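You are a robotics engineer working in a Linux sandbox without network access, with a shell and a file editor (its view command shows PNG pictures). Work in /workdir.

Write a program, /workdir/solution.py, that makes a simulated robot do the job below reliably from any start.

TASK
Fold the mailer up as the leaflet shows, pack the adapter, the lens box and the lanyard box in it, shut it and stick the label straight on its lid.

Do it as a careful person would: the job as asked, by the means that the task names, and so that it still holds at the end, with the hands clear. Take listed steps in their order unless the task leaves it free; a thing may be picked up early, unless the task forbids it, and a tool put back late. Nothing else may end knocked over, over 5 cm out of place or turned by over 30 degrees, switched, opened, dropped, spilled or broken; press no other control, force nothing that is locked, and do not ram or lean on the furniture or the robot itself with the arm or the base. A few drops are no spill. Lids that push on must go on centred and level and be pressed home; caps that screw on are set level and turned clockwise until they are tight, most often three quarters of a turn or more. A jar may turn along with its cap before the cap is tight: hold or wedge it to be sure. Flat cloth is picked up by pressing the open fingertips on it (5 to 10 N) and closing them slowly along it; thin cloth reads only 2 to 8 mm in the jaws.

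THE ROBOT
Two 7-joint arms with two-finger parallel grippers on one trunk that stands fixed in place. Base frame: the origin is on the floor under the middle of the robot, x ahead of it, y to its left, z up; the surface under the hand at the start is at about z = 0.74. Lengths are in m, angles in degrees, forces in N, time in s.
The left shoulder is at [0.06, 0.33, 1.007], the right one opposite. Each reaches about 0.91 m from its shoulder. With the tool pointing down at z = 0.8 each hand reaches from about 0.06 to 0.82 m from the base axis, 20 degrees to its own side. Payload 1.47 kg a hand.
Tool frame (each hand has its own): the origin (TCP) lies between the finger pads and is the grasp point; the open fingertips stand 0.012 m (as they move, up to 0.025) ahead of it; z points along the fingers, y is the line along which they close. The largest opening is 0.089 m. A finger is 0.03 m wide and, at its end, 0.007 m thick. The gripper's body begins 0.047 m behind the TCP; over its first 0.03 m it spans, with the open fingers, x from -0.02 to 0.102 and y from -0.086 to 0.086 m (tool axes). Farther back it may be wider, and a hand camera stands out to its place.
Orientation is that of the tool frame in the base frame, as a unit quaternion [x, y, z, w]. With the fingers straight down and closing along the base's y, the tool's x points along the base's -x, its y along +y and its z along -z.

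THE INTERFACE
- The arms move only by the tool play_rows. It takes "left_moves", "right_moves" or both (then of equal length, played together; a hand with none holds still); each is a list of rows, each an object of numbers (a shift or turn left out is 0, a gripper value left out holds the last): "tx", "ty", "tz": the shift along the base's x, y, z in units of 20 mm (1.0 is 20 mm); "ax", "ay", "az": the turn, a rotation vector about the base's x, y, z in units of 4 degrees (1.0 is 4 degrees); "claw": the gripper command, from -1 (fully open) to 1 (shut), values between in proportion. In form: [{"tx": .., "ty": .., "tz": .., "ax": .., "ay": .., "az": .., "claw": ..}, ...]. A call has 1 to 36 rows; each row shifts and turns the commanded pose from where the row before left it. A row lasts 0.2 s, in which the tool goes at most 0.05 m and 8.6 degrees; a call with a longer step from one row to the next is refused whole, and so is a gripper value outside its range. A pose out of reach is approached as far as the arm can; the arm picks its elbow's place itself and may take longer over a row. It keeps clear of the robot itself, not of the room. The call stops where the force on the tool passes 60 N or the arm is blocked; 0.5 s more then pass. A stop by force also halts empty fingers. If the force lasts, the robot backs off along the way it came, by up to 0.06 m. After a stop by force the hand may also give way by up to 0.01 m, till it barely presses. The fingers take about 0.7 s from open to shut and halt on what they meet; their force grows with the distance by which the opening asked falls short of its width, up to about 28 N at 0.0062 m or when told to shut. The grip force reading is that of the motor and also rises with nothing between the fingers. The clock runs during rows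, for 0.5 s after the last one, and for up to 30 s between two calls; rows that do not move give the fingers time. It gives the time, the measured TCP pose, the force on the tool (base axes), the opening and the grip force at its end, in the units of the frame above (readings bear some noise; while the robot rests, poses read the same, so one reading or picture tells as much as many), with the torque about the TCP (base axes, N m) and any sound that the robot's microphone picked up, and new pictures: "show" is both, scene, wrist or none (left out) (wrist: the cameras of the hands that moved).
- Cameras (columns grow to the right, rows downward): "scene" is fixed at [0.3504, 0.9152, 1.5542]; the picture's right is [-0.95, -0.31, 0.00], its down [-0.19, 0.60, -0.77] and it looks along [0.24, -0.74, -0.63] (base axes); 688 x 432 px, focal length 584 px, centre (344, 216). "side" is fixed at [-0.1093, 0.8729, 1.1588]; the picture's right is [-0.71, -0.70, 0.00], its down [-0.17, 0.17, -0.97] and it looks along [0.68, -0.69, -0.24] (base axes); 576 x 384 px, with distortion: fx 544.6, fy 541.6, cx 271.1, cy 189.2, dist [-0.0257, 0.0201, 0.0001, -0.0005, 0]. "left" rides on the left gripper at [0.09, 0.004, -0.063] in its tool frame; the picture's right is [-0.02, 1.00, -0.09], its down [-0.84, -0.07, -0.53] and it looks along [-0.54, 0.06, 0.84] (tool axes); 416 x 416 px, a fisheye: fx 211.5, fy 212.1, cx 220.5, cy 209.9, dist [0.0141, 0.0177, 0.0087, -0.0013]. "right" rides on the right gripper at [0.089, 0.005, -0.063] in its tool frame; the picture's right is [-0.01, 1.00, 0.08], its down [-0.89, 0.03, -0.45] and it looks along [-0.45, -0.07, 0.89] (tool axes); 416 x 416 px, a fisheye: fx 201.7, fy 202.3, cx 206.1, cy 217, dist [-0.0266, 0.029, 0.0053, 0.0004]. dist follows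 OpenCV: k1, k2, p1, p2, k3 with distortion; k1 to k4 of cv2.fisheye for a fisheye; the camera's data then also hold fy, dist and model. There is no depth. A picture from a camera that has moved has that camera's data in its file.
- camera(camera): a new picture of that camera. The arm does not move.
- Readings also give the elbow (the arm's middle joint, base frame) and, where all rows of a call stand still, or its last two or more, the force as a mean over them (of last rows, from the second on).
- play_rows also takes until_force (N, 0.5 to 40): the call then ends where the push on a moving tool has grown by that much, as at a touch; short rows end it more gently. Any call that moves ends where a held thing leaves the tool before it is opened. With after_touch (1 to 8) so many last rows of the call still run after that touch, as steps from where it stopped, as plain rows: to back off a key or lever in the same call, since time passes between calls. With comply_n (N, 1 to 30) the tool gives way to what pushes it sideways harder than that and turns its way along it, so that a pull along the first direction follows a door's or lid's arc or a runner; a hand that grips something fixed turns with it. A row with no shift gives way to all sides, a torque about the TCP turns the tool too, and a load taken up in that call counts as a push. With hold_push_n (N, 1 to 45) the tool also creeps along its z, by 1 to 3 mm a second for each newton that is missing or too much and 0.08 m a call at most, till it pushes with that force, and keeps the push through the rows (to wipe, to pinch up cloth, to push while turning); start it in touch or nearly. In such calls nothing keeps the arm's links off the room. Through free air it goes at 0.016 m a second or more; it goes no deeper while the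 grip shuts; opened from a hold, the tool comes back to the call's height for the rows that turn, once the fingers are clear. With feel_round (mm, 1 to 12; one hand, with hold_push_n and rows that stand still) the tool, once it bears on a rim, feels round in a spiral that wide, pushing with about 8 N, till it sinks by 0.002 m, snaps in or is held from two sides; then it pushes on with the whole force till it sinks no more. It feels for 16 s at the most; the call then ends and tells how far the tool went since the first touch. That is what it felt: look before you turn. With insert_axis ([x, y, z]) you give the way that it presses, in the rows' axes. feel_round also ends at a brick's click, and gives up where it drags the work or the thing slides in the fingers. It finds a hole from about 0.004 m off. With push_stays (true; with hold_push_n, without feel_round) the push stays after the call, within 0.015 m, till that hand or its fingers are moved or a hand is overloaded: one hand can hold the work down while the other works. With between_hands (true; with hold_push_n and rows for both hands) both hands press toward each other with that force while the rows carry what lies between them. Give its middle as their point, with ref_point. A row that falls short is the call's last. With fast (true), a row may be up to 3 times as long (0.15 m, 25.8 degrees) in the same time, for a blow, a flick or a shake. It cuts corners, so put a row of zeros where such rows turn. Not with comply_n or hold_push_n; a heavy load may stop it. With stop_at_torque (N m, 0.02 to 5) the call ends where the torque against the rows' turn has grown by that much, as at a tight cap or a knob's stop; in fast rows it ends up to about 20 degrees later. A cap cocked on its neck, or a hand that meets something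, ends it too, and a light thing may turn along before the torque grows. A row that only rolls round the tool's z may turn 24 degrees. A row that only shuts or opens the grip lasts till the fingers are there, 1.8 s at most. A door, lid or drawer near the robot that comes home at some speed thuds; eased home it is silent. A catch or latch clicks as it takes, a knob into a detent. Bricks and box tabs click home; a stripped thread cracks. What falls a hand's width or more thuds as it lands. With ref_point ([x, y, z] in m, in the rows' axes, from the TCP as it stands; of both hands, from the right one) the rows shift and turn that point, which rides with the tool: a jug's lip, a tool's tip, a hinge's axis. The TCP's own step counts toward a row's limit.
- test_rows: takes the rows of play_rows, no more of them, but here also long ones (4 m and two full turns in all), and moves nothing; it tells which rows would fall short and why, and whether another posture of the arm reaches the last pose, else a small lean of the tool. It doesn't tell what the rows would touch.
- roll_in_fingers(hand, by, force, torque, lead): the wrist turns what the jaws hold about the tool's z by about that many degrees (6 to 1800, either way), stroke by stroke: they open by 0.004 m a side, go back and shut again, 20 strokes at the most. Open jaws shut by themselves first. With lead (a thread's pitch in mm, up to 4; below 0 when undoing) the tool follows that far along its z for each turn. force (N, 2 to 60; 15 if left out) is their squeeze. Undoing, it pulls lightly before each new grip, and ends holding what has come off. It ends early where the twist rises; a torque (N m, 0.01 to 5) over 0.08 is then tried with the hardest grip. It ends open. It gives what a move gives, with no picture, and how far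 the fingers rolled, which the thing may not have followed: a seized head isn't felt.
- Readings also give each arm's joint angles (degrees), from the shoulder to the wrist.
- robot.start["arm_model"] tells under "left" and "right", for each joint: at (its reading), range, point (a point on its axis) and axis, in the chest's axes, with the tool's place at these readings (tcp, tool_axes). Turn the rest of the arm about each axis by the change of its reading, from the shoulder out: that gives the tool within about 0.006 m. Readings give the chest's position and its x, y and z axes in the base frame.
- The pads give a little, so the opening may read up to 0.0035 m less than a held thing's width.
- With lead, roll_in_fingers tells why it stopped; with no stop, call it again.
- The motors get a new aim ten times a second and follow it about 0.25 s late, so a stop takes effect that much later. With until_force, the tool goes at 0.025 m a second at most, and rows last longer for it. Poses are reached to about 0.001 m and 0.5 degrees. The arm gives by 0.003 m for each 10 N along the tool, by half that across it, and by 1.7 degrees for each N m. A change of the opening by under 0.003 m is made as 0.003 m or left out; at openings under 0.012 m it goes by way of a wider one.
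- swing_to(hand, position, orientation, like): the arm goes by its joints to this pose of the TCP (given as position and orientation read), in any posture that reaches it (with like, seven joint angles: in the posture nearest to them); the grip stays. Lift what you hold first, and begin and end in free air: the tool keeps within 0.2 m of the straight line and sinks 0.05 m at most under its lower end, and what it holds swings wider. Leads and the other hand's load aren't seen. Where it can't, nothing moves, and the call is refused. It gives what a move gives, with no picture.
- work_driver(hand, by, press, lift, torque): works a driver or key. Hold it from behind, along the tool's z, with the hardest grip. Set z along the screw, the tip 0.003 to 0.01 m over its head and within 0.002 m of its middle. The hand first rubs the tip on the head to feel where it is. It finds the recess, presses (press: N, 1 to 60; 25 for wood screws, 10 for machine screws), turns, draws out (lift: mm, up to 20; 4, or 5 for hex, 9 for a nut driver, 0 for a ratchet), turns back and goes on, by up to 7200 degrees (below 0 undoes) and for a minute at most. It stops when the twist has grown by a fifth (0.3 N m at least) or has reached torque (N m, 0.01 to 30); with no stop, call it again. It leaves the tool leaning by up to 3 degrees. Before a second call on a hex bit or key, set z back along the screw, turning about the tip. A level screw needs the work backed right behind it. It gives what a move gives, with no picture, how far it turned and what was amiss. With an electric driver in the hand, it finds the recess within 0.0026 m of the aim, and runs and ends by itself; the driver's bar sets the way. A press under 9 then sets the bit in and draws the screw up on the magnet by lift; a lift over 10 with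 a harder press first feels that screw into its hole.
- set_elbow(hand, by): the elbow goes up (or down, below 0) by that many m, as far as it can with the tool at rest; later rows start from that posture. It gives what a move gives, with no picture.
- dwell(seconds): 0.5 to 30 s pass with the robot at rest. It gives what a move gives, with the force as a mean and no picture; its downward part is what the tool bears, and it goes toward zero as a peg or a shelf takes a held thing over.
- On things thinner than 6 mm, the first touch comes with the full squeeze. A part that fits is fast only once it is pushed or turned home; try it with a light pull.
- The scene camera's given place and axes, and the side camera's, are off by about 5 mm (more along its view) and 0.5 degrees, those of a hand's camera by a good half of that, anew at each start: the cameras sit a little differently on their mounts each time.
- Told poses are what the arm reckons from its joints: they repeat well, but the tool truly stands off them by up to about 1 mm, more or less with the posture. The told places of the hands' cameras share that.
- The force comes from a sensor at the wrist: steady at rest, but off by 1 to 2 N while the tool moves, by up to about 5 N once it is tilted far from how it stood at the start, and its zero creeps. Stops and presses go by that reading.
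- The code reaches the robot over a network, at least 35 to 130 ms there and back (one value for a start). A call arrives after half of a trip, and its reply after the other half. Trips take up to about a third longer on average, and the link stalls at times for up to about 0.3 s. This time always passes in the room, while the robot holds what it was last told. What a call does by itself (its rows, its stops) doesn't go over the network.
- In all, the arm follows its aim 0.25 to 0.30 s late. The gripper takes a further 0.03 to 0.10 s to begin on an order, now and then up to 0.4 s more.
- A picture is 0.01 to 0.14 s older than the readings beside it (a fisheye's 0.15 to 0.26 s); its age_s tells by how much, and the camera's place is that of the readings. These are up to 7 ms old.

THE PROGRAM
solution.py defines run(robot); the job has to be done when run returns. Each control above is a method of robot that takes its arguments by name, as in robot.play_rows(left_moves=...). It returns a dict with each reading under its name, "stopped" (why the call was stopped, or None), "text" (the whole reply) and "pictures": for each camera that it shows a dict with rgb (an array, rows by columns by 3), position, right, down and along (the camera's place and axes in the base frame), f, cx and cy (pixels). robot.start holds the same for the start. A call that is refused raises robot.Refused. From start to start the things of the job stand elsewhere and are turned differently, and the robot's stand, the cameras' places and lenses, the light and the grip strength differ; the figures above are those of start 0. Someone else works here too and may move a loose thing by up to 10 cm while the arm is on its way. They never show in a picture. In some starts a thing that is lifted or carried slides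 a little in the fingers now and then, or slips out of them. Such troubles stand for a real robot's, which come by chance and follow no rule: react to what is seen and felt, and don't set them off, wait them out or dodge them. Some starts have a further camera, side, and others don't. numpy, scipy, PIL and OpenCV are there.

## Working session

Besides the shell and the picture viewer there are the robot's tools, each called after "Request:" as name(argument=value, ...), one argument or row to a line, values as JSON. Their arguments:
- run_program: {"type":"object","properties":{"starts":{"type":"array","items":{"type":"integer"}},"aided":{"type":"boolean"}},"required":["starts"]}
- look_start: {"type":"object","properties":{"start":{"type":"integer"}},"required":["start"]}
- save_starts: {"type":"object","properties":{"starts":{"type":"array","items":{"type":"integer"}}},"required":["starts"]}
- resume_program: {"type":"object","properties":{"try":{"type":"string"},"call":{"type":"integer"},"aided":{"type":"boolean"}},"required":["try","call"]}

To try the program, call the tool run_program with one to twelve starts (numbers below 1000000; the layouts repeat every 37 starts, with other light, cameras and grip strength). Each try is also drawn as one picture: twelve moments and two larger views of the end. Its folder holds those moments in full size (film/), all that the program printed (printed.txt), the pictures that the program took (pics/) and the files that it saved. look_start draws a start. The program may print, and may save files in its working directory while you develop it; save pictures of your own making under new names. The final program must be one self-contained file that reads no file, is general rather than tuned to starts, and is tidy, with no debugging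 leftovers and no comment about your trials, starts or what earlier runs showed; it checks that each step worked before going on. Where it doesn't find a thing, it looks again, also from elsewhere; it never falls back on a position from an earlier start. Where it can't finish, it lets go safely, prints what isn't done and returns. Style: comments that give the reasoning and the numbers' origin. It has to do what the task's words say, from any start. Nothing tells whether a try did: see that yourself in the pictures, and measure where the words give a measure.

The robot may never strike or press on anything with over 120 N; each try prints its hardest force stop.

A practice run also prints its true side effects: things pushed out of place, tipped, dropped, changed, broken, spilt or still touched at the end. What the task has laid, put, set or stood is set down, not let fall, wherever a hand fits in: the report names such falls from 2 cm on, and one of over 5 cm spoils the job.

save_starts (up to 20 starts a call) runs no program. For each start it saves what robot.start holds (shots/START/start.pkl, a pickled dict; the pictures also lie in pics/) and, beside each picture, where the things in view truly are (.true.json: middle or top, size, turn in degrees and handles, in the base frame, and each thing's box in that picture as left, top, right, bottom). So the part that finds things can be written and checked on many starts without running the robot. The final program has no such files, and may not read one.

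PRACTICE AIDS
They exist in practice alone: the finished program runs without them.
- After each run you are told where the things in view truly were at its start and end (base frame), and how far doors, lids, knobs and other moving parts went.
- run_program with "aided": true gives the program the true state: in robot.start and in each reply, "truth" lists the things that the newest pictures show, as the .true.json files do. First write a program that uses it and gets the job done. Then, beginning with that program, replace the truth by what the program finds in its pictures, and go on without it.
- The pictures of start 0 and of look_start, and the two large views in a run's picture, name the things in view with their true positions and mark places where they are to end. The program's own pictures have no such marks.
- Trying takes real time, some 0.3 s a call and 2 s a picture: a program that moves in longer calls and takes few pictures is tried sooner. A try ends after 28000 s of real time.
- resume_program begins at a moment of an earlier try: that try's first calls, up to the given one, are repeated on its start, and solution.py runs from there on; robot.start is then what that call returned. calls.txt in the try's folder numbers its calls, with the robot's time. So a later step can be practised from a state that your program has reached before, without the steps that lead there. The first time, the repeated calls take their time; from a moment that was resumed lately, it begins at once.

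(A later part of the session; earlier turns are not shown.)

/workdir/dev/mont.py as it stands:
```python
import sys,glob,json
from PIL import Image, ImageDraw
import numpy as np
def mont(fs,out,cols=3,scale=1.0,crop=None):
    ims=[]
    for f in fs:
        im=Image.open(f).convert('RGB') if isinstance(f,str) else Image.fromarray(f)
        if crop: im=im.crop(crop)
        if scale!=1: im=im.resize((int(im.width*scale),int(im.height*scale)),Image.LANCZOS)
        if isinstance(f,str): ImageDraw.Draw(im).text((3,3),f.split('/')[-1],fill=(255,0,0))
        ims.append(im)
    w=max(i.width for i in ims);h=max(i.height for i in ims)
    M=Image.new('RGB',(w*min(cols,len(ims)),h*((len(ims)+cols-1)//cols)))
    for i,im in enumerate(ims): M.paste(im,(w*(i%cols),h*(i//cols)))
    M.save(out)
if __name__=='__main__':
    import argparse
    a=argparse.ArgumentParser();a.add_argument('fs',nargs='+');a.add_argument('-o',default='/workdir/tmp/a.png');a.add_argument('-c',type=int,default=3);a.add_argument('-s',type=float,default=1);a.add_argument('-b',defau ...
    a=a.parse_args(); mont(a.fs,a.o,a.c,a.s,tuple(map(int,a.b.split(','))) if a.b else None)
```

```bash
cd /workdir && sed -n 331,622p src/f_job.py
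```

```text
                        self.at(-side, (225, 0, 130), aim(180, 30), OPEN)])
        self.go(side, [astride(angle) for angle in arc(48, 100, 8)] + [stay(1.6)]
                + [astride(angle) for angle in arc(100, 56, 8)]
                + [Way(opening=30), astride(56, 30, 70)._replace(opening=None)])
        self.mailer["front"] = 52.0
        self.locate(-side, "front")
        check(self.mailer["front"] > RAISED, "the front wall has not come up")

    def crease_front(self):
        """The ears stop the wall at about 145 degrees, which leaves it at 83."""
        def against(angle, lean, radius, **details):
            return self.on_face(side, {"front": angle}, "front", 35, -HALF_V - radius, aim(90, 0, -lean), **details)

        side = self.roomy_side()
        self.face(side)
        hold, ready = self.pressing(-side, 45, 25, vec(0, -4, -35), 20), self.at(side, (35, -115, 70), aim(90, 0, -40))
        self.travel(-side, self.at(-side, (90, 25, 100), aim(0, 20)))
        self.travel(side, ready)
        self.go(side, [self.at(side, (35, -104, 22), aim(90, 0, -40))], [self.at(-side, (45, 25, 70), aim(0, 20))] + hold)
        self.go(side, [against(angle, 40, 44) for angle in arc(36, 110, 14)]
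                + [against(125, 32, 47), against(138, 25, 50),
                   against(142, 25, 50, push=vec(0, 9, -30), rows=3), stay(4)]); self.note('pressed', side)
        self.go(side, [against(138, 25, 50, rows=2), against(110, 30, 50), against(80, 35, 50), ready])
        self.go(-side, hold[1::-1] + [self.at(-side, (60, 0, 90), aim(0, 15)), self.aside(-side)])
        self.mailer["front"] = 82.0
        self.station(side)
        self.locate(side, "front")
        check(self.mailer["front"] > UPRIGHT, "the front wall does not stay up")

    def rim_grip(self, side, opening=0.0, lift=0.0, **details):
        """The jaws astride the front wall, above what is packed."""
        u, z, lean = (30, 38, 2) if self.packed else (45, 25, 15)
        return self.at(side, (u, -HALF_V - 0.5, z + lift), aim(0, lean, -1), opening, **details)

    def hold(self, side):
        """Takes the front wall and bears down on it. Returns the grip."""
        self.go(side, [self.at(side, (60, -60, 105), aim(0, 10), 32), self.rim_grip(side, 32, 55),
                       self.rim_grip(side, 32, rows=3), self.rim_grip(side), self.rim_grip(side, push=7 * DOWN)])
        return self.rim_grip(side)

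    def release(self, side, grip, opening=32, back=60):
        self.go(side, [grip._replace(rows=2), Way(opening=opening), Way(grip.position - back * grip.tool[:, 2])])

    def aside(self, side):
        """Where a hand waits to hold the front wall."""
        return self.at(side, (190, -70, 130), aim(0, 10), 32)

    def crank(self, angle, radius=162, u=55, lean=(53, -3), **details):
        """The left fingertips behind the back wall, lid and tuck, which turn as one."""
        return self.on_face(-1, {"back": angle}, "back", u, HALF_V + radius, aim(180, *lean), **details)

    def raise_back(self):
        """Tipping the blank lifts its left side, so that a finger gets under the tuck.
        It stays there afterwards, or the lid's weight might rock the blank back."""
        tool, grip, hold = aim(180, 53, -5), self.hold(1), self.pressing(1, 45, -16, 30 * DOWN)
        self.go(1, [self.tipped(1, grip._replace(rows=5), 17)],
                [self.at(-1, (190, 160, 130), aim(180, 40)), self.at(-1, (150, 218, 100), tool)])
        self.go(-1, [self.at(-1, (125, 218, 18), tool), self.at(-1, (58, 218, 18), tool, rows=3)])
        # The finger levels out as it takes the weight, or the tuck would slide off it.
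        self.go(1, [grip._replace(rows=6)], [self.crank(17, 170, 42, (72, -5), rows=6)])
        self.release(1, grip)
        self.go(1, [self.at(1, (45, -12, 75), aim(0, 12), rows=3)] + hold); self.note('held', -1)
        self.go(-1, [self.crank(30, 166, 48, (64, -5))] + [self.crank(angle) for angle in arc(35, 95)] + [stay(3)]); self.note('up', -1)
        self.go(-1, [self.crank(angle) for angle in arc(95, 32, 14)])
        self.go(1, hold[1::-1] + [self.at(1, (150, -5, 50), aim(0, 12))])
        self.mailer["back"] = 42.0
        self.station(1)
        self.locate(1, "back", "lid")
        check(self.mailer["back"] > 28, "the back wall has not come up")

    def fold_back(self):
        """The lid swings over the base, so the right hand holds the blank by its
        side wall. The last push wedges the blank forward: it is made near to that
        hand, whose jaws are open so that the blank can't turn under them."""
        crank = self.crank
        self.face(-1)
        if self.mailer["back"] < 30:
            self.raise_back()
        else:
            self.go(-1, [crank(self.mailer["back"] - 12, u=u) for u in (185, 55)])
        hold = self.pressing(1, 190, 0, vec(0, 5, -35), 12, 62)
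        self.travel(1, self.at(1, (190, 0, 100), aim(0, 12), 62), 120)
        self.go(1, hold); self.note('held', -1)
        self.go(-1, [crank(angle) for angle in arc(self.mailer["back"] - 12, 95)]
                + [crank(110, 160, 50, (50, 8)), crank(122, 150, 45, (42, 12)), crank(129, 95, 15, (28, 14)),
                   crank(132, 70, -25, (25, 12)), crank(136, 50, -45, (27, 7)),
                   crank(142, 50, -45, (27, 7), push=vec(0, -9, -30), rows=3), stay(4)]); self.note('pressed', -1)
        self.go(-1, [crank(136, 50, -45, (27, 7), rows=2), self.at(-1, (-25, 70, 55), aim(180, 38, 5), rows=3),
                     self.at(-1, (30, 130, 70), aim(180, 45), rows=3), self.at(-1, (190, 130, 100), aim(180, 35))])
        self.go(1, hold[1::-1] + [self.at(1, (200, 0, 90), aim(0, 12), 62), self.aside(1)])
        self.mailer.update(back=82.0, lid=0.0)
        self.station(-1)
        self.locate(-1, "back", "lid")
        check(self.mailer["back"] > UPRIGHT, "the back wall does not stay up")

    def fold_ears(self, side):
        """Sweeps each ear in to about 150 degrees. The back wall yields by
        some degrees under that push, and the finger follows it."""
        give = 40 * cos(self.mailer["back"])
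        front, behind, back = aim(180, 35), aim(205, 50, -15), aim(165, 55, -15)

        def tips(tool, *places, z=26):
            return [self.at(side, (u, v, z), tool) for u, v in places]

        self.go(side, tips(front, (130, -88), z=80) + tips(front, (122, -88)))
        self.go(side, tips(front, (122, -35), (114, -21), (95, -16), (79, -18), (73, -25)) + [stay(2.4)], stride=18); self.note('front ear', side)
        self.go(side, tips(front, (125, -22)) + tips(behind, (146, 0), (146, 92), z=52) + tips(behind, (124, 92)))
        self.go(side, tips(behind, (122, 35), (114, 22)) + tips(back, (95, 15), (79, 19 + give), (72, 26 + give))
                + [stay(2.4)], stride=18); self.note('back ear', side)
        self.go(side, tips(back, (90, 22), (125, 22)) + [self.at(side, (190, 0, 110), aim(180, 30))])
        self.station(side)
        ears = [f"{HAND[side]} {end} ear" for end in ("front", "back")]
        self.mailer.update(dict.fromkeys(ears, 85.0))
        view = self.locate(side, "front", "back", "lid")
        print("ears", [flap_angle(view, self.mailer, ear) for ear in ears])
        check(min(flap_angle(view, self.mailer, ear) for ear in ears) > 68, "an ear does not stay in")

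    def raise_side(self, side, grip):
        """Tipping the mailer lifts the side wall, so that a finger gets under it."""
        def lifting(u, z, lean, **details):
            tool = aim(180, lean)
            return self.at(side, vec(u, -10, z) - FINGER[0] * tool[:, 0], tool, **details)

        self.go(side, [lifting(245, 120, 53)], [self.tipped(-side, grip._replace(rows=5), 17)])
        self.go(side, [lifting(225, 85, 53, rows=2), lifting(180, 62, 53, rows=3)]); self.note('under', side)
        self.go(side, [lifting(172, 62, 53, rows=5), lifting(148, 82, 50, rows=2), lifting(90, 102, 40, rows=3), stay(2)],
                [grip._replace(rows=5), self.hands.pushing(HAND[-side], grip, 8 * DOWN)]); self.note('90', side)
        self.go(side, [lifting(160, 95, 35), self.at(side, (200, 0, 125), aim(180, 30))])
        walls = {f"{HAND[side]} {part}": angle for part, angle in (("outer", 35.0), ("top", 0.0), ("inner", 0.0))}
        self.mailer.update(walls)
        self.locate(side, "front", "back", "lid", *walls)
        check(self.mailer[HAND[side] + " outer"] > 20, "the side wall has not come up")

    def hold_lid(self, side):
        """Takes the lid by its edge, bears down so that the mailer can't slide,
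        and sets the back wall upright. Returns the grip."""
        def jaws(back, u=70, opening=0.0, lid=0.0, **details):
            tip = folded({"back": back, "lid": lid}, "lid", u, 165 + (u - 70) / 4)
            return self.at(side, tip, turn((1, 0, 0), back + lid - 90) @ aim(0, 55), opening, **details)

        now = partial(jaws, self.mailer["back"], lid=self.mailer["lid"])
        self.go(side, [self.at(side, (150, -50, 120), aim(0, 30)), self.at(side, (185, 0, 150), aim(0, 55), 50),
                       now(175, 50), now(70, 50, rows=4), now(), now(push=15 * DOWN, rows=2)]
                + [jaws(back, push=15 * DOWN, rows=2) for back in arc(self.mailer["back"], 90, 5)])
        self.mailer.update(back=86.0, lid=5.0)
        return jaws(90)

    def roll_side(self, side):
        """The inner pad leads the wall's end over the ears and down inside;
        the jaws squeeze the double wall, and a press clicks its tab into the base."""
        def astride(u, z, opening, lean=0, **details):
            return self.at(side, (u, -6, z), aim(-90, lean) @ turn((0, 1, 0), -8), opening, pad=INWARD, **details)

        clicks = self.hands.clicks
        self.go(side, [self.at(side, (215, -15, 100), aim(180)), astride(205, 66, 56)])
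        self.go(side, [astride(175, 74, 56), astride(140, 95, 56), astride(107, 103, 56), astride(72, 92, 56)], stride=18); self.note('45', side)
        for _ in range(3):
            self.go(side, [astride(53, 66, 56, -4), astride(53, 50, 52, -9), astride(57, 30, 46, -14)], stride=12); self.note('130', side)
            self.go(side, [astride(69, 21, 34, -14), astride(79, 22, 19, -9), astride(87.5, 26, 6, -2), PAUSE,
                           astride(87.5, 19, 6, -2, rows=3), PAUSE], stride=5); self.note('seat', side)
            self.go(side, [astride(76, 22, 30, rows=2), astride(76, 75, 30), astride(88, 75, 0, -8),
                           astride(88, 63, 0, -8, rows=2), astride(88, 62, 0, -8, push=18 * DOWN, rows=4), stay(2),
                           astride(88, 75, 0, -8, rows=3)]); self.note('home', side)
            if self.hands.clicks > clicks:
                break
        self.go(side, [astride(110, 120, 0), self.at(side, (190, -20, 140), aim(-120))])
        self.station(side)
        self.mailer.update({f"{HAND[side]} {part}": 90.0 for part in ("outer", "top", "inner", "front ear", "back ear")})
        check(self.hands.clicks > clicks, "the side wall's tab has not clicked home")

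    def fold_side(self, side):
        """Until the first side holds it, the back wall is held upright by the lid."""
        first, outer = side < 0, HAND[side] + " outer"
        if not first:
            self.place = self.plan.box_place(self.place)
        self.face(side, outer, allowed=20 if first else 10)
        grip = self.hold(-side)
        if self.mailer[outer] < 20:
            self.fold_ears(side)
            self.raise_side(side, grip)
        if first:
            self.release(-side, grip)
            grip = self.hold_lid(-side)
            self.locate(side, "front", "back", "lid", outer)
        self.roll_side(side)
        if first:
            self.release(-side, grip, 50, 100)
            self.go(-side, [self.at(-side, (220, -20, 150), aim(0, 30))])
        else:
            self.release(-side, grip)
        self.go(-side, [self.aside(-side)])

    def fold_wing(self, side):
        """One finger sweeps the wing forward and round until the jaws pinch it
        against the lid, which that push draws forward from its rest."""
        def jaws(u, v, z=80, lean=60, opening=45, **details):
            return self.at(side, (u, v, z), aim(180, lean), opening, pad=FORWARD, **details)

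        self.face(side)
        grip, wing = self.hold(-side), f"{HAND[side]} wing"
        behind = folded(self.mailer, "lid", 0, 140)[1] + 32
        self.go(side, [jaws(185, 50, 100, 50), jaws(165, behind, 84), jaws(120, behind)])
        self.go(side, [jaws(120, 26), jaws(113, 14), jaws(98, 16, 90, 65), jaws(76, 22, 101, 70, 40),
                       jaws(58, 28, 106, 75, 28), jaws(50, 36, 106, 75, 16), jaws(48, 38, 106, 75, 12), stay(3)], stride=12); self.note('swept', side)
        self.go(side, [jaws(58, 20, 106, 75, 40), jaws(90, 18, 106, 70), jaws(190, 10, 110, 50),
                       self.at(side, (200, 0, 125), aim(180, 30))], stride=25)
        self.mailer[wing] = 92.0
        view = self.locate(side, "back", "lid")
        print("wing", flap_angle(view, self.mailer, wing))
        self.release(-side, grip)
        self.go(-side, [self.at(-side, (60, -70, 120), aim(0, 10), 32), self.aside(-side)])
        check(flap_angle(view, self.mailer, wing) > 85, "the wing does not stay in")

    def backstop(self):
        """The right fingertips behind the back wall, so that the box can't tip or slide back."""
        tool = aim(90, 52, 18)
        return [self.at(1, (190, 65, 120), tool), self.at(1, (130, 78, 70), tool),
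                self.at(1, (45, 62, 24), tool, corner=FORWARD),
                self.at(1, (25, HALF_V - 1, 20), tool, corner=FORWARD, rows=3)]

    def set_backstop(self):
        self.travel(1, self.backstop()[0])
        self.station(-1)
        self.locate(-1, "back", "lid", "tuck")
        self.go(1, self.backstop())

    def crease_tuck(self):
        """Takes the tuck from its side and turns it; the lid follows on its spring."""
        def pinch(lid, tuck, opening=0.0, u=62, v=226, back=90, **details):
            angles = {"back": back, "lid": lid, "tuck": tuck}
            tool = panel_poses(angles)["tuck"][0] @ np.array([[0, 0, -1], [-1, 0, 0], [0, 1, 0]])
            return self.at(-1, folded(angles, "tuck", u, v), tool, opening, **details)

        self.face(-1, "tuck")
        self.set_backstop()
        now = partial(pinch, self.mailer["lid"], self.mailer["tuck"], back=self.mailer["back"])
        self.travel(-1, self.at(-1, (190, 40, 220), aim(0, 80)))
        self.go(-1, [now(45, 130), now(45, rows=3), now()]); self.note('pinched', -1)
        self.go(-1, [pinch(angle / 6, angle) for angle in arc(self.mailer["tuck"], 95, 8)]
                + [pinch(angle, 95) for angle in arc(16, 25, 8)] + [stay(2)]); self.note('tuck', -1)
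        self.go(-1, [pinch(angle, 120 - angle) for angle in arc(25, 50, 5)] + [stay(2)]); self.note('lid', -1)
        self.go(-1, [pinch(30, 56, rows=4), pinch(30, 56, 36), pinch(30, 56, 36, 62, 272, rows=2),
                     pinch(30, 56, 36, 130, 280), self.at(-1, (200, -40, 170), aim(0, 60))])
        self.mailer.update(lid=24.0, tuck=51.0)
        self.go(1, self.backstop()[::-1])
        self.station(-1)
        self.locate(-1, "back", "lid", "tuck")
        check(self.mailer["tuck"] > 35, "the tuck does not stay bent")

    def tuck_in(self):
        """With the jaws astride the lid's corner, the front finger steers the
        tuck behind the front wall; then the back one presses the lid down."""
        def astride(lid, tuck, down, lean, opening, clear=0.0, **details):
            angles = {"back": 90, "lid": max(lid, self.mailer["lid"]), "tuck": max(tuck, self.mailer["tuck"])}
            spot = folded(angles, "tuck", 0, 194.5 + down, -CARD / 2 - clear)
            return self.at(-1, spot, aim(180, 0, lean), opening, pad=FORWARD, **details)

        def on_lid(lid, opening, lean, **details):
            spot = folded({"back": 90, "lid": lid}, "lid", 0, 156.5, -CARD / 2)
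            return self.at(-1, spot, aim(180, 0, lean), opening, pad=-FORWARD, **details)

        self.set_backstop()
        self.go(-1, [self.at(-1, (110, -20, 175), aim(180, 15), 60), astride(26, 52, 39, 0, 60, 18),
                     astride(33, 58, 40, 0, 56, rows=3), PAUSE]); self.note('on', -1)
        self.go(-1, [astride(39, 72, 39, 0, 54), astride(42, 87, 38, 0, 54), astride(44, 103, 37, -2, 50),
                     astride(46, 120, 36, -11, 41), PAUSE], stride=6); self.note('114', -1)
        self.go(-1, [astride(54, 120, 36, -19, 41), astride(62, 118, 35, -24, 41), PAUSE], stride=6); self.note('in', -1)
        self.go(-1, [on_lid(68, 41, -17), on_lid(74, 42, -10), on_lid(80, 46, -4), on_lid(93, 46, 0), PAUSE], stride=4); self.note('down', -1)
        self.go(-1, [on_lid(80, 46, 0, rows=2), self.at(-1, (0, -28, 110), aim(180), 46)],
                [stay(1)] + self.backstop()[::-1])
        self.mailer.update(back=91.0, lid=85.0, tuck=92.0)

    def look_at_lid(self):
        """From behind, the lid's front edge stands out against the table."""
        self.travel(-1, self.at(-1, (0, 0, 115), aim(90)), 115)
        self.locate(-1, "lid")

    def shut_lid(self):
        """The tuck is some 25 mm deep in the mailer, and stays, with the lid at 70 degrees."""
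        if self.mailer["lid"] < 68:
            self.tuck_in()
        self.look_at_lid()
        check(self.mailer["lid"] > 68, "the tuck has not stayed in")
        above = partial(self.at, -1, tool=aim(90))
        self.go(-1, [above((0, -24, 92)), above((0, -24, BOX_TOP - 3), rows=8),
                     above((0, -24, BOX_TOP - 3), push=12 * DOWN, rows=3), stay(1.4)]); self.note('home', -1)
        pressed = self.hands.fingertips("left")[2] - self.table
        self.go(-1, [above((0, -24, 70), rows=3), above((0, -24, 115))])
        self.mailer.update(lid=88.0, tuck=90.0)
        self.look_at_lid()
        check(pressed < BOX_TOP + 2 and self.mailer["lid"] > 85, "the lid is not down")
        self.mailer["lid"] = 91.0
```

```bash
cd /workdir && cat src/g_pack.py dev/dbg.py dev/ed.py dev/off.py
```

```text
# ---------------------------------------------------------------- packing

PACK_LEAN = -12  # leaning toward its camera keeps the hand off the upright lid
PACK_V = 3.0  # the tuck needs the room along the front wall
SLACK = 5.0  # by which the jaws open to let go between neighbours
WALL_ROOM = 62.0  # farther out, the outer finger's link would meet the side wall


class Packing(Bench):
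    """The left hand lays the three things side by side across the mailer."""

    def floor(self, values):
        """The height of what a thing stands on."""
        place = frame_of(values).origin
        if np.all(np.abs(self.frame.local(place)[:2]) < (HALF_U, HALF_V)):
            return self.table + CARD
        on_tray = np.all(np.abs(frame_of(self.tray).local(place)[:2]) < size_of(self.tray)[:2] / 2)
        return self.table + TRAY_FLOOR * on_tray

    def find_item(self, name, views=()):
        values, views = self.find(name, self.lookouts([-1], views), name, block_shape,
                                  sized(self.table + TRAY_FLOOR, ITEMS[name]), ITEM_SPREADS, 15)
        values["z"] = self.floor(values)
        return fit_edges(views, name, block_shape, values, ITEM_SPREADS, values).values

    def over_item(self, frame, lean, height, back=0.0, opening=0.0, **details):
        """The jaws across a frame's u, with their tips so high, and drawn back so far."""
        tool = aim(-90, 0, lean)
        return self.at(-1, height * UP - back * tool[:, 2], tool, opening, frame, **details)

    def choose_grip(self, item):
        """The frame, lean and width of the grip that the box needs or, where
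        that is out of reach, of one that leans far toward the shoulder."""
        arm = self.hands.arms["left"]
        for lean, quarter in ((PACK_LEAN, 0), (25, 0), (25, 90), (45, 0), (45, 90), (60, 0), (60, 90)):
            options = []
            for half in (0, 180):
                frame = Frame(frame_of(item).origin, item["yaw"] + quarter + half)
                postures = [arm.posture(*self.over_item(frame, lean, height)[:2]) for height in (10, 105)]
                if all(miss < 1 and abs(joints[6]) < 172 for joints, miss in postures):
                    options.append((abs(postures[0][0][6]), half, frame))
            if options:
                return min(options)[2], lean, item["length" if quarter else "width"]
        raise Trouble("it lies out of reach")

    def pick(self, name):
        """Takes a thing by its upper part, looking again from just above it.
        Returns the grip's frame, lean and height, and the width felt."""
        self.park(-1)
        item = self.find_item(name, [self.look(-1)])
        for _ in range(4):
            frame, lean, width = self.choose_grip(item)
            self.travel(-1, self.over_item(frame, lean, 15, 70, width + 11), 125)
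            seen, item = item, self.find_item(name, [self.look(-1)])
            turned = wrap(item["yaw"] - seen["yaw"], 180)
            if np.linalg.norm(frame_of(item).origin - frame.origin) < 12 and abs(turned) < 12:
                break
        else:
            raise Trouble(f"the {name} keeps moving")
        frame, height = Frame(frame_of(item).origin, frame.yaw + turned), max(ITEMS[name][2] - 13, 8)
        jaws = partial(self.over_item, frame, lean, height)
        self.go(-1, [jaws(40, width + 11)])
        check(not self.go(-1, [jaws(0, width + 11)], until_force=6), f"the fingers met something beside the {name}")
        self.go(-1, [jaws(0, width)._replace(opening=width - 6), PAUSE]); self.note('gripped ' + name, -1)
        felt = self.hands.opening("left")
        check(felt > width - 5, f"the {name} is not in the jaws")
        self.go(-1, [self.shifted(-1, 45 * UP, rows=3)], carrying=True)
        return frame, lean, height, felt

    def set_down(self, frame, lean, height, width):
        jaws = partial(self.over_item, frame, lean)
        self.go(-1, [jaws(height + 14, 0, width, rows=4)._replace(opening=None)], carrying=True)
        self.go(-1, [jaws(height - 2, 0, width, rows=8)._replace(opening=None)], until_force=3); self.note('set', -1)
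        self.go(-1, [Way(self.hands.position("left")), Way(opening=width + SLACK + 1), PAUSE])
        self.go(-1, [jaws(height + 25, 0, width + SLACK + 1, rows=3), jaws(height + 25, 65, width + SLACK + 1)])

    def fetch_nearer(self, frame, lean, height, width):
        """Sets a far thing down on the clearest table in easy reach."""
        facing, _ = self.facing(-1, frame.origin)
        spot = Frame(self.plan.free_spot(self.frame), facing.yaw + 180)
        self.travel(-1, self.over_item(spot, lean, height + 50, 0, width)._replace(opening=None), 0, carrying=True)
        self.set_down(spot, lean, height, width)

    def slot(self, u, v=PACK_V):
        return Frame(self.frame.point((u, v, CARD)), self.mailer["yaw"])

    def over_box(self, u, height=102, v=-10, opening=None):
        """The left hand above the mailer's walls and in front of its lid."""
        way = self.over_item(self.slot(u, v), PACK_LEAN, height, 0, 40 if opening is None else opening)
        return way._replace(opening=opening)

    def watch_box(self):
        self.travel(1, self.at(1, (225, 0, 130), aim(180, 30)))
        return self.locate(1, "front", "back", "lid")

    def in_box(self, view, name):
        """A thing's pose and size if it is seen in the mailer, else None."""
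        values, match = search([view], name, boxed_shape(self.mailer), sized(self.table + CARD, ITEMS[name]),
                               ITEM_SPREADS, 20)
        if match > 0.4 and np.all(np.abs(self.frame.local(frame_of(values).origin)[:2]) < (70, 20)):
            return values
        return None

    def pack(self, name):
        """The first two go to the right and the left end, the last between them."""
        frame, lean, height, width = self.pick(name)
        if lean != PACK_LEAN:
            self.fetch_nearer(frame, lean, height, width)
            frame, lean, height, width = self.pick(name)
        u = (WALL_ROOM - width / 2, width / 2 - WALL_ROOM, self.gap_middle())[len(self.packed)]
        self.travel(-1, self.over_box(-210, v=-40), 120, carrying=True)
        self.watch_box()
        self.go(-1, [self.over_box(-130, v=-20), self.over_box(u)], stride=30, carrying=True); self.note('over', -1)
        self.set_down(self.slot(u), PACK_LEAN, height, width)
        self.packed[name] = width
        if len(self.packed) == 2:
            self.make_room()
        self.go(-1, [self.over_box(u), self.over_box(-130, v=-20), self.over_box(-210, v=-40)])
        check(self.in_box(self.watch_box(), name), f"the {name} is not in the mailer")

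    def gap_middle(self):
        right, left = [*self.packed.values(), 0, 0][:2]
        return (left - right) / 2

    def make_room(self):
        """Opening the jaws between the first two pushes them nearer to the walls
        than a hand could set them, so that the last fits with a finger on each side."""
        u, wide = self.gap_middle(), 2 * (72 - FINGER[1]) - sum(self.packed.values())
        self.go(-1, [self.over_box(u, opening=0), self.over_box(u, 36, PACK_V, 0)])
        check(not self.go(-1, [self.over_box(u, 14, PACK_V, 0)], until_force=5), "there is no gap in the mailer")
        self.go(-1, [self.over_box(u, 14, PACK_V, opening) for opening in arc(8, wide, 6)]
                + [PAUSE, self.over_box(u, 14, PACK_V, wide - 6), self.over_box(u, 40, PACK_V, wide - 6),
                   self.over_box(u, opening=wide - 6)]); self.note('spread', -1)


# ---------------------------------------------------------------- the label

LABEL_TILT = 12  # at which the label is laid on, so that the lower finger clears the lid


def label_grip(skew):
    """Fingertips and tool in the label's frame, for a level pinch of its front
    right corner from the front (skew 0), the right (90) or between. The lower
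    finger stays in front of the peeling bar, which begins at v = -6."""
    tool = turn(UP, skew) @ aim(0, 0, -84)
    return vec(35 - 6 * sin(skew) - 5 * sin(2 * skew), -8.5 - FINGER[0] * sin(skew), 0), tool


class Labelling(Bench):
    """The right hand brings the label and the left one presses it on."""

    def find_label(self):
        """From in front of the feeder, the white label has the dark all round it."""
        for _ in range(3):
            label = frame_of(self.feeder)
            self.travel(1, self.at(1, (0, -150, 110), aim(90, 0, -25), OPEN, label))
            self.feeder, _ = self.find("label", self.lookouts([1], [self.look(1)]), "dark", feeder_shape,
                                       self.feeder, FEEDER_SPREADS, 50)
            if np.linalg.norm(frame_of(self.feeder).origin - label.origin) < 15:
                break
        return Frame(frame_of(self.feeder).point(LABEL_HEIGHT * UP), self.feeder["yaw"])

    def peel_label(self):
        """Pulled by its middle, the label clings harder than the feeder weighs;
        lifted by a corner it peels off with a few newtons."""
        label, arm = self.find_label(), self.hands.arms["right"]

        def jaws(skew, back=0.0, z=0.0, opening=0.0, roll=0.0, **details):
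            tip, tool = label_grip(skew)
            tool = turn((0, -1, 0), roll) @ tool
            return self.at(1, tip + z * UP - back * tool[:, 2], tool, opening, label, **details)

        def unease(skew):
            """The elbow should be neither stretched nor folded up; the side suits the box best."""
            joints, miss = arm.posture(*jaws(skew, 40)[:2])
            return 10 * miss + abs(joints[3] - 105) - skew / 4

        self.skew = min(range(0, 91, 15), key=unease)
        jaws = partial(jaws, self.skew)
        print("skew", self.skew)
        self.travel(1, jaws(50, 30, 20), 200)
        self.go(1, [jaws(45, -4, 20), jaws(0, 0, 20, rows=5), jaws(rows=4), PAUSE]); self.note('pinched', 1)
        idle = self.hands.force("right")
        for lift in (2, 4, 6, 9, 12):
            self.go(1, [jaws(0, lift, roll=lift / 3, rows=3), PAUSE]); self.note('lift', 1)
            check(np.linalg.norm(self.hands.force("right") - idle) < 12, "the label does not peel off")
        self.go(1, [jaws(20, 70)], stride=15, carrying=True)

    def stick_label(self):
        tip, tool = label_grip(self.skew)
        tilt = turn(turn(UP, self.skew) @ (-1, 0, 0), LABEL_TILT)

        def jaws(z, back=0.0, opening=0.0, **details):
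            turned = turn(UP, -askew) @ tilt
            place = (turned @ tip - off) * (1, 1, 0) + (LABEL_U, 0, BOX_TOP + z)
            return self.at(1, place - back * (turned @ tool)[:, 2], turned @ tool, opening, **details)

        def dab(u, v, z, **details):
            return self.at(-1, (-LABEL_U - u, v, BOX_TOP + z), aim(180, 10, 5), corner=DOWN, **details)

        def pressing(u, v):
            return [dab(u, v, 15), dab(u, v, 1, rows=3), dab(u, v, -1, push=7 * DOWN, rows=2), stay(1)]

        askew, off = 0.0, np.zeros(3)
        self.travel(-1, self.at(-1, (90, 10, 150), aim(180, 20)))
        self.locate(-1)
        self.travel(1, jaws(35), 170, carrying=True); self.note('over', -1)
        expected = {"u": LABEL_U, "v": 0.0, "turn": 0.0, "height": BOX_TOP + 35 - (tilt @ tip)[2], "tilt": tilt}
        seen = fit([self.look(-1)], "card", labelled_shape, {**self.mailer, **expected}, {"u": 6, "v": 6, "turn": 6})
        print("held", seen.match, [seen.values[k] for k in ("u", "v", "turn")])
        askew, off = seen.values["turn"], vec(seen.values["u"] - LABEL_U, seen.values["v"], 0)
        self.go(1, [jaws(35), jaws(15, rows=4), PAUSE], carrying=True); self.note('laid', -1)
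        self.go(-1, [dab(-40, 20, 60)] + pressing(-24, 20)); self.note('tacked', -1)
        self.go(1, [jaws(15, 0, 8), jaws(15, 35, 8, rows=4), jaws(70, 60, 8)]); self.note('off', -1)
        self.go(-1, [dab(-24, 20, 15, rows=2)])
        self.park(1)
        for u, v in ((0, 10), (26, 18), (24, -18), (-24, -18)):
            self.go(-1, pressing(u, v) + [dab(u, v, 15, rows=2)])
        self.go(-1, [self.at(-1, (90, 10, 150), aim(180, 20))]); self.note('end', -1)
        expected.update(height=BOX_TOP, tilt=np.eye(3))
        seen = fit([self.look(-1)], "card", labelled_shape, {**self.mailer, **expected},
                   {**MAILER_SPREADS, "u": 6, "v": 6, "turn": 6})
        print("stuck", seen.match, [seen.values[k] for k in ("u", "v", "turn")])


# ---------------------------------------------------------------- the job

class Job(Folding, Packing, Labelling):
    def steps(self):
        return [("find the things", self.survey),
                ("lay the blank ready", self.place_blank),
                ("raise the front wall", self.raise_front),
                ("crease the front wall", self.crease_front),
                ("fold the back wall", self.fold_back),
                ("x", lambda: None),
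                ("fold the left side", partial(self.fold_side, -1)),
                ("fold the right side", partial(self.fold_side, 1)),
                *((f"pack the {name}", partial(self.pack, name)) for name in ITEMS),
                ("fold the right wing", partial(self.fold_wing, 1)),
                ("fold the left wing", partial(self.fold_wing, -1)),
                ("crease the tuck", self.crease_tuck),
                ("shut the lid", self.shut_lid),
                ("peel the label off", self.peel_label),
                ("stick the label on", self.stick_label)]


# ---- dev only
import contextlib, builtins, time, pickle, traceback
np.set_printoptions(precision=1,suppress=True,linewidth=250,legacy='1.25')
def print(*a):
    def f(x):
        if isinstance(x,float): return round(x,2)
        if isinstance(x,(list,tuple)): return [f(y) for y in x]
        return x
    with open('log.txt','a') as o: builtins.print(*map(f,a),file=o)
def myname(n): return n[7:].replace('wall top','top').replace(' wall','').replace(' flap','').replace('lid wing','wing')
def short(n): return {'front':'F','back':'B','lid':'lid','tuck':'tuck'}.get(n) or ''.join(w[0] for w in n.split()).upper()
class Spy:
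    def __init__(s,robot):
        s.r=robot; s.start=dict(robot.start); s.start.setdefault('arm_model',ARM_START['arm_model']); s.Refused=robot.Refused
        s.n=0; s.T={}; s.take(robot.start); s.last=s.start; s.J=[]
        if 'left_position' not in s.start: s.start.update(s.dwell(seconds=0.5))
    def take(s,r):
        if r.get('truth'): s.fresh=set()
        for t in r.get('truth') or []: s.T[t['name']]=t; s.fresh.add(t['name'])
    def __getattr__(s,name):
        def f(**kw):
            try: r=getattr(s.r,name)(**kw)
            except s.Refused as e: print(f'  [{s.n}] REFUSED',name,str(e)[:120]); raise
            s.n+=1; s.take(r)
            if name=='swing_to': print(f'  [{s.n}] swing',kw['hand'],np.int32(s.last[kw['hand']+'_joint angles']),np.int32(r[kw['hand']+'_joint angles']))
            if 'clock' in r: s.last=r; s.J.append(np.r_[r['left_joint angles'],r['right_joint angles']])
            if name=='camera': s.pic=r['pictures']
            if r.get('stopped') and 'as much as was asked' not in r['stopped']: print(f'  [{s.n}] STOP',r['stopped'][:130])
            ex=[l for l in r['text'].split('\n') if not l.startswith(('left_','right_','left joints','right joints','chest','clock','stop','taken'))]
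            if ex: print(f'  [{s.n}] {name}:',str(ex)[:300])
            return r
        return f
    def angles(s): return {myname(n):t['now'] for n,t in s.T.items() if 'now' in t and n.startswith('mailer') and n in s.fresh}
    def frame(s):
        m=s.T['mailer']; o=1000*np.array(m['centre'])
        if not 'z0' in s.__dict__: s.z0=np.mean([1000*m['foot_top_z'][0],o[2]-1.4,1000*m['foot_top_z'][1]-2.8])
        o[2]=s.z0; return Frame(o,m['yaw'])
class Dev(Job):
    shots=[]
    def aided(s): return 'mailer' in s.robot.T
    def things(s):
        S=s.robot; F=S.frame(); out=[]
        for n in (*ITEMS,'label'):
            if n in S.fresh and (8<=s.stage<=10 if n!='label' else s.stage>=15):
                t=S.T[n]; p=F.local(1000*np.array(t['centre']))
                if abs(p[0])<100 or n=='label': out.append(f"{n[:3]}{np.int32(np.round(p))}y{wrap(t['yaw']-F.yaw,180):.0f}t{t['tilt']}")
        return ' '.join(out)
    def state(s):
        S=s.robot; F=S.frame(); d=F.local(s.frame.origin)
        return (f"d{np.r_[d[:2],wrap(s.frame.yaw-F.yaw)]} t{S.T['mailer']['tilt']} "
            +' '.join(f"{short(n)}={a:.0f}"+(f"({s.mailer[n]:.0f})" if n in s.free else '') for n,a in sorted(S.angles().items()) if abs(a-s.mailer.get(n,0))>(7 if n[-3:] in('top','ner') else 4) and not(n[-3:]=='ear' and -25<a<0 and s.stage>3) or n in s.free)+''.join(f' {short(n)}({s.mailer[n]:.0f})' for n in s.free if n not in S.angles())+' '+s.things())
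    def note(s,label,side):
        S=s.robot; out=[]; s.free=()
        if s.aided() and NOTES: S.camera(camera=HAND[side])
        F=S.frame() if s.aided() else s.frame
        for h in HANDS:
            f=s.hands.force(h)
            if h==HAND[side] or np.linalg.norm(f)>4: out+=[h[0].upper(),np.int32(np.round(F.local(s.hands.fingertips(h)))),f'w{s.hands.opening(h):.1f}',np.int32(np.round(f@F.axes))]
        print(' ',S.n,label,*out,s.state() if s.aided() and NOTES else '')
    def look(s,side):
        v=super().look(side); S=s.robot; h=HAND[side]
        s.shots.append(dict(n=S.n,stage=s.stage,hand=h,picture=S.pic[h],reply={k:x for k,x in s.hands.reply.items() if k not in('pictures','truth')},mount=s.mounts[h],prior=dict(s.mailer),T=dict(S.T),free=s.free))
        return v
    def locate(s,side,*creases):
        s.free=creases; b=s.frame; v=super().locate(side,*creases)
        g=v.edges('card',mailer_shape(s.mailer,v),2)[3]
        print(' ',s.robot.n,'loc',HAND[side][0],f'm{np.mean(np.abs(g)<1.5):.2f}/{len(g)} mv',np.int32(np.round(np.r_[b.local(s.frame.origin)[:2],s.frame.yaw-b.yaw])),s.state() if s.aided() else ' '.join(f'{short(n)}({s.mailer[n]:.0f})' for n in creases))
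        return v
    def touch_blank(s,side):
        z=super().touch_blank(side); print('  touch',z,'seen',s.table,'true',s.robot.frame().origin[2] if s.aided() else 0); return z
NOTES=True; FIRST=0; LAST=99; LOAD=None; EXTRA=None
def hang(J):
    J.park(-1)
    t=lambda s,u,z,**k:J.at(s,(u,32,z),aim(180,50),corner=INWARD,**k)
    for s in(-1,1): J.travel(s,t(s,140,110))
    J.locate(-1)
    P=lambda s:[t(s,115,45),t(s,96,40,rows=3),t(s,94,40,push=9*INWARD,rows=3),t(s,94,100,push=9*INWARD,rows=8),t(s,94,100,push=9*INWARD)._replace(tool=turn(J.frame.axes[:,0],40)@t(s,94,100).tool),stay(3)]
    J.go(1,P(1),P(-1)); J.note('hang',-1); J.note('hang',1)
def run(robot):
    S=Spy(robot); J=Dev(S); J.free=(); t0=time.time()
    if LOAD:
        d=pickle.load(open(LOAD,'rb')); S.T=d.pop('T'); S.z0=d.pop('z0'); S.n=d.pop('n'); S.fresh=set(); J.hands.command={h:Way(*w) for h,w in d.pop('command').items()}
        if 'plan' in d: P=Floorplan.__new__(Floorplan); P.__dict__.update(d['plan']); d['plan']=P
        if d.get('place'): d['place']=frame_of(d['place'])
        J.__dict__.update(d)
    try:
        for J.stage,(name,step) in list(enumerate(J.steps()))[FIRST:LAST+1]:
            print(f'## {J.stage} {name} call {S.n} t={S.last["clock"]:.0f}'); S.J=[]
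            for attempt in range(3):
                try: step(); break
                except (Trouble,robot.Refused) as e:
                    print('TROUBLE',repr(e)[:200]); J.note('fail',-1); J.note('fail',1); J.let_go()
                    if attempt==2: raise
            if S.J:
                A=np.abs(np.array(S.J)); lim=[f"{'LR'[k]}J{j+1}={A[:,7*k+j].max():.0f}" for k in (0,1) for j,m in ((3,160),(6,168)) if A[:,7*k+j].max()>m]+[f"{'LR'[k]}J4min={A[:,7*k+3].min():.0f}" for k in (0,1) if A[:,7*k+3].min()<50]
                if lim: print('  limits',*lim)
            if J.stage in(1,7): print('  pose',J.frame.origin,J.frame.yaw)
            d={k:v for k,v in J.__dict__.items() if k not in('robot','hands')}
            if d.get('plan'): d['plan']=d['plan'].__dict__
            if d.get('place'): d['place']=values_of(d['place'])
            with contextlib.suppress(Exception): pickle.dump(dict(d,T=S.T,z0=S.__dict__.get('z0',740),n=S.n,command={h:tuple(w) for h,w in J.hands.command.items()}),open(f'state{J.stage+1}.pkl','wb'))
        if EXTRA: EXTRA(J)
        print('DONE',S.last['clock'],time.time()-t0)
    except Exception as e:
        print('FAILED',repr(e)[:200] if isinstance(e,Trouble) else traceback.format_exc()[-900:])
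        for h in HANDS: S.camera(camera=h)
        if J.aided() and 'x' in J.mailer: J.note('fail',-1)
    finally: pickle.dump(J.shots,open('shots.pkl','wb'))
def sub(f,*pairs):
    p='/workdir/src/'+{'a':'a_head','b':'b_arm','c':'c_model','d':'d_vision','e':'e_plan','f':'f_job','g':'g_pack'}[f]+'.py' if len(f)==1 else f
    s=open(p).read()
    for a,b in zip(pairs[::2],pairs[1::2]):
        assert s.count(a)==1,(s.count(a),a)
        s=s.replace(a,b)
    open(p,'w').write(s)
def method(f,name,new):
    "replace a whole def (method or function) by name"
    import re
    p='/workdir/src/'+{'a':'a_head','b':'b_arm','c':'c_model','d':'d_vision','e':'e_plan','f':'f_job','g':'g_pack'}[f]+'.py'
    L=open(p).read().split('\n')
    i=[k for k,l in enumerate(L) if re.match(rf'(    )?def {name}\(',l)]; assert len(i)==1,i; i=i[0]
    ind=len(L[i])-len(L[i].lstrip()); j=i+1
    while j<len(L) and (not L[j].strip() or len(L[j])-len(L[j].lstrip())>ind): j+=1
    while not L[j-1].strip(): j-=1
    L[i:j+(not new)]=new.strip('\n').split('\n') if new else []
    open(p,'w').write('\n'.join(L))
"offline helpers"
import sys,glob,pickle,json,time; sys.path.insert(0,'/workdir/dev')
for f in sorted(glob.glob('/workdir/src/*.py')): exec(compile(open(f).read(),f,'exec'))
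exec(open('/workdir/dev/armstart.py').read())
from mont import mont
from summ import truth
np.set_printoptions(precision=1,suppress=True,linewidth=200)
def fake_hands(reply):
    H=Hands.__new__(Hands); H.reply=reply; return H
def mkview(s,mount=None):
    return View(s['picture'],s['hand'],np.zeros(6) if mount is None else mount,fake_hands(s['reply']).balls(s['hand']))
def overlay(view,tint,shape=None,values=None,sc=2):
    im=np.uint8(np.clip(view.colours*190,0,255)); im[view.known==0]//=2
    im=cv2.resize(im,None,fx=sc,fy=sc,interpolation=cv2.INTER_CUBIC)
    m=np.uint8(cv2.resize(view.mask(tint),None,fx=sc,fy=sc)>0.5); im[cv2.morphologyEx(m,cv2.MORPH_GRADIENT,square(2))>0]=(0,255,255)
    if shape:
        n,no,px,g=view.edges(tint,shape(values,view),2)
        for p,gg in zip(px,g): cv2.circle(im,tuple(np.int32((p+0.5)*sc)),1,(0,0,255) if abs(gg)<1.5 else (255,0,0),-1)
    return im
def tv(t,z): return dict(x=1000*t['centre'][0],y=1000*t['centre'][1],z=z,yaw=t['yaw'])
def err(f,t,period=360): return ("none",) if f.values is None else ( np.array([f.values[k]-t[k] if k!='yaw' else wrap(f.values[k]-t[k],period) for k in t]),round(float(f.match),2))
def load(run,start): return pickle.load(open(f'/workdir/runs/{run:03d}_start{start}/shots.pkl','rb'))
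def state(run,start,n): return pickle.load(open(f'/workdir/runs/{run:03d}_start{start}/state{n}.pkl','rb'))
def V(s): return mkview(s,s['mount'].copy())
def show(ims,cols=3): mont(ims,'/workdir/tmp/a.png',cols)
ARMS={h:Arm(ARM_START,h) for h in HANDS}
np.set_printoptions(legacy='1.25')

def getplan(d):
    P=Floorplan.__new__(Floorplan); P.__dict__.update(d['plan']); return P
def planpic(P,frames=()):
    im=np.full(P.low.shape+(3,),255,np.uint8); im[P.table>0]=220; im[P.low<0]=120; im[P.tall<0]=(0,120,0)
    for F,c in zip(frames,((255,0,0),(0,0,255),(255,0,255))):
        for p in PANELS.values(): cv2.polylines(im,[np.int32((F.point(p.outline)[:,:2]-P.CORNER)/3)[:,::-1].copy()],True,c)
    return np.ascontiguousarray(im[::-1,::-1][:320])
```

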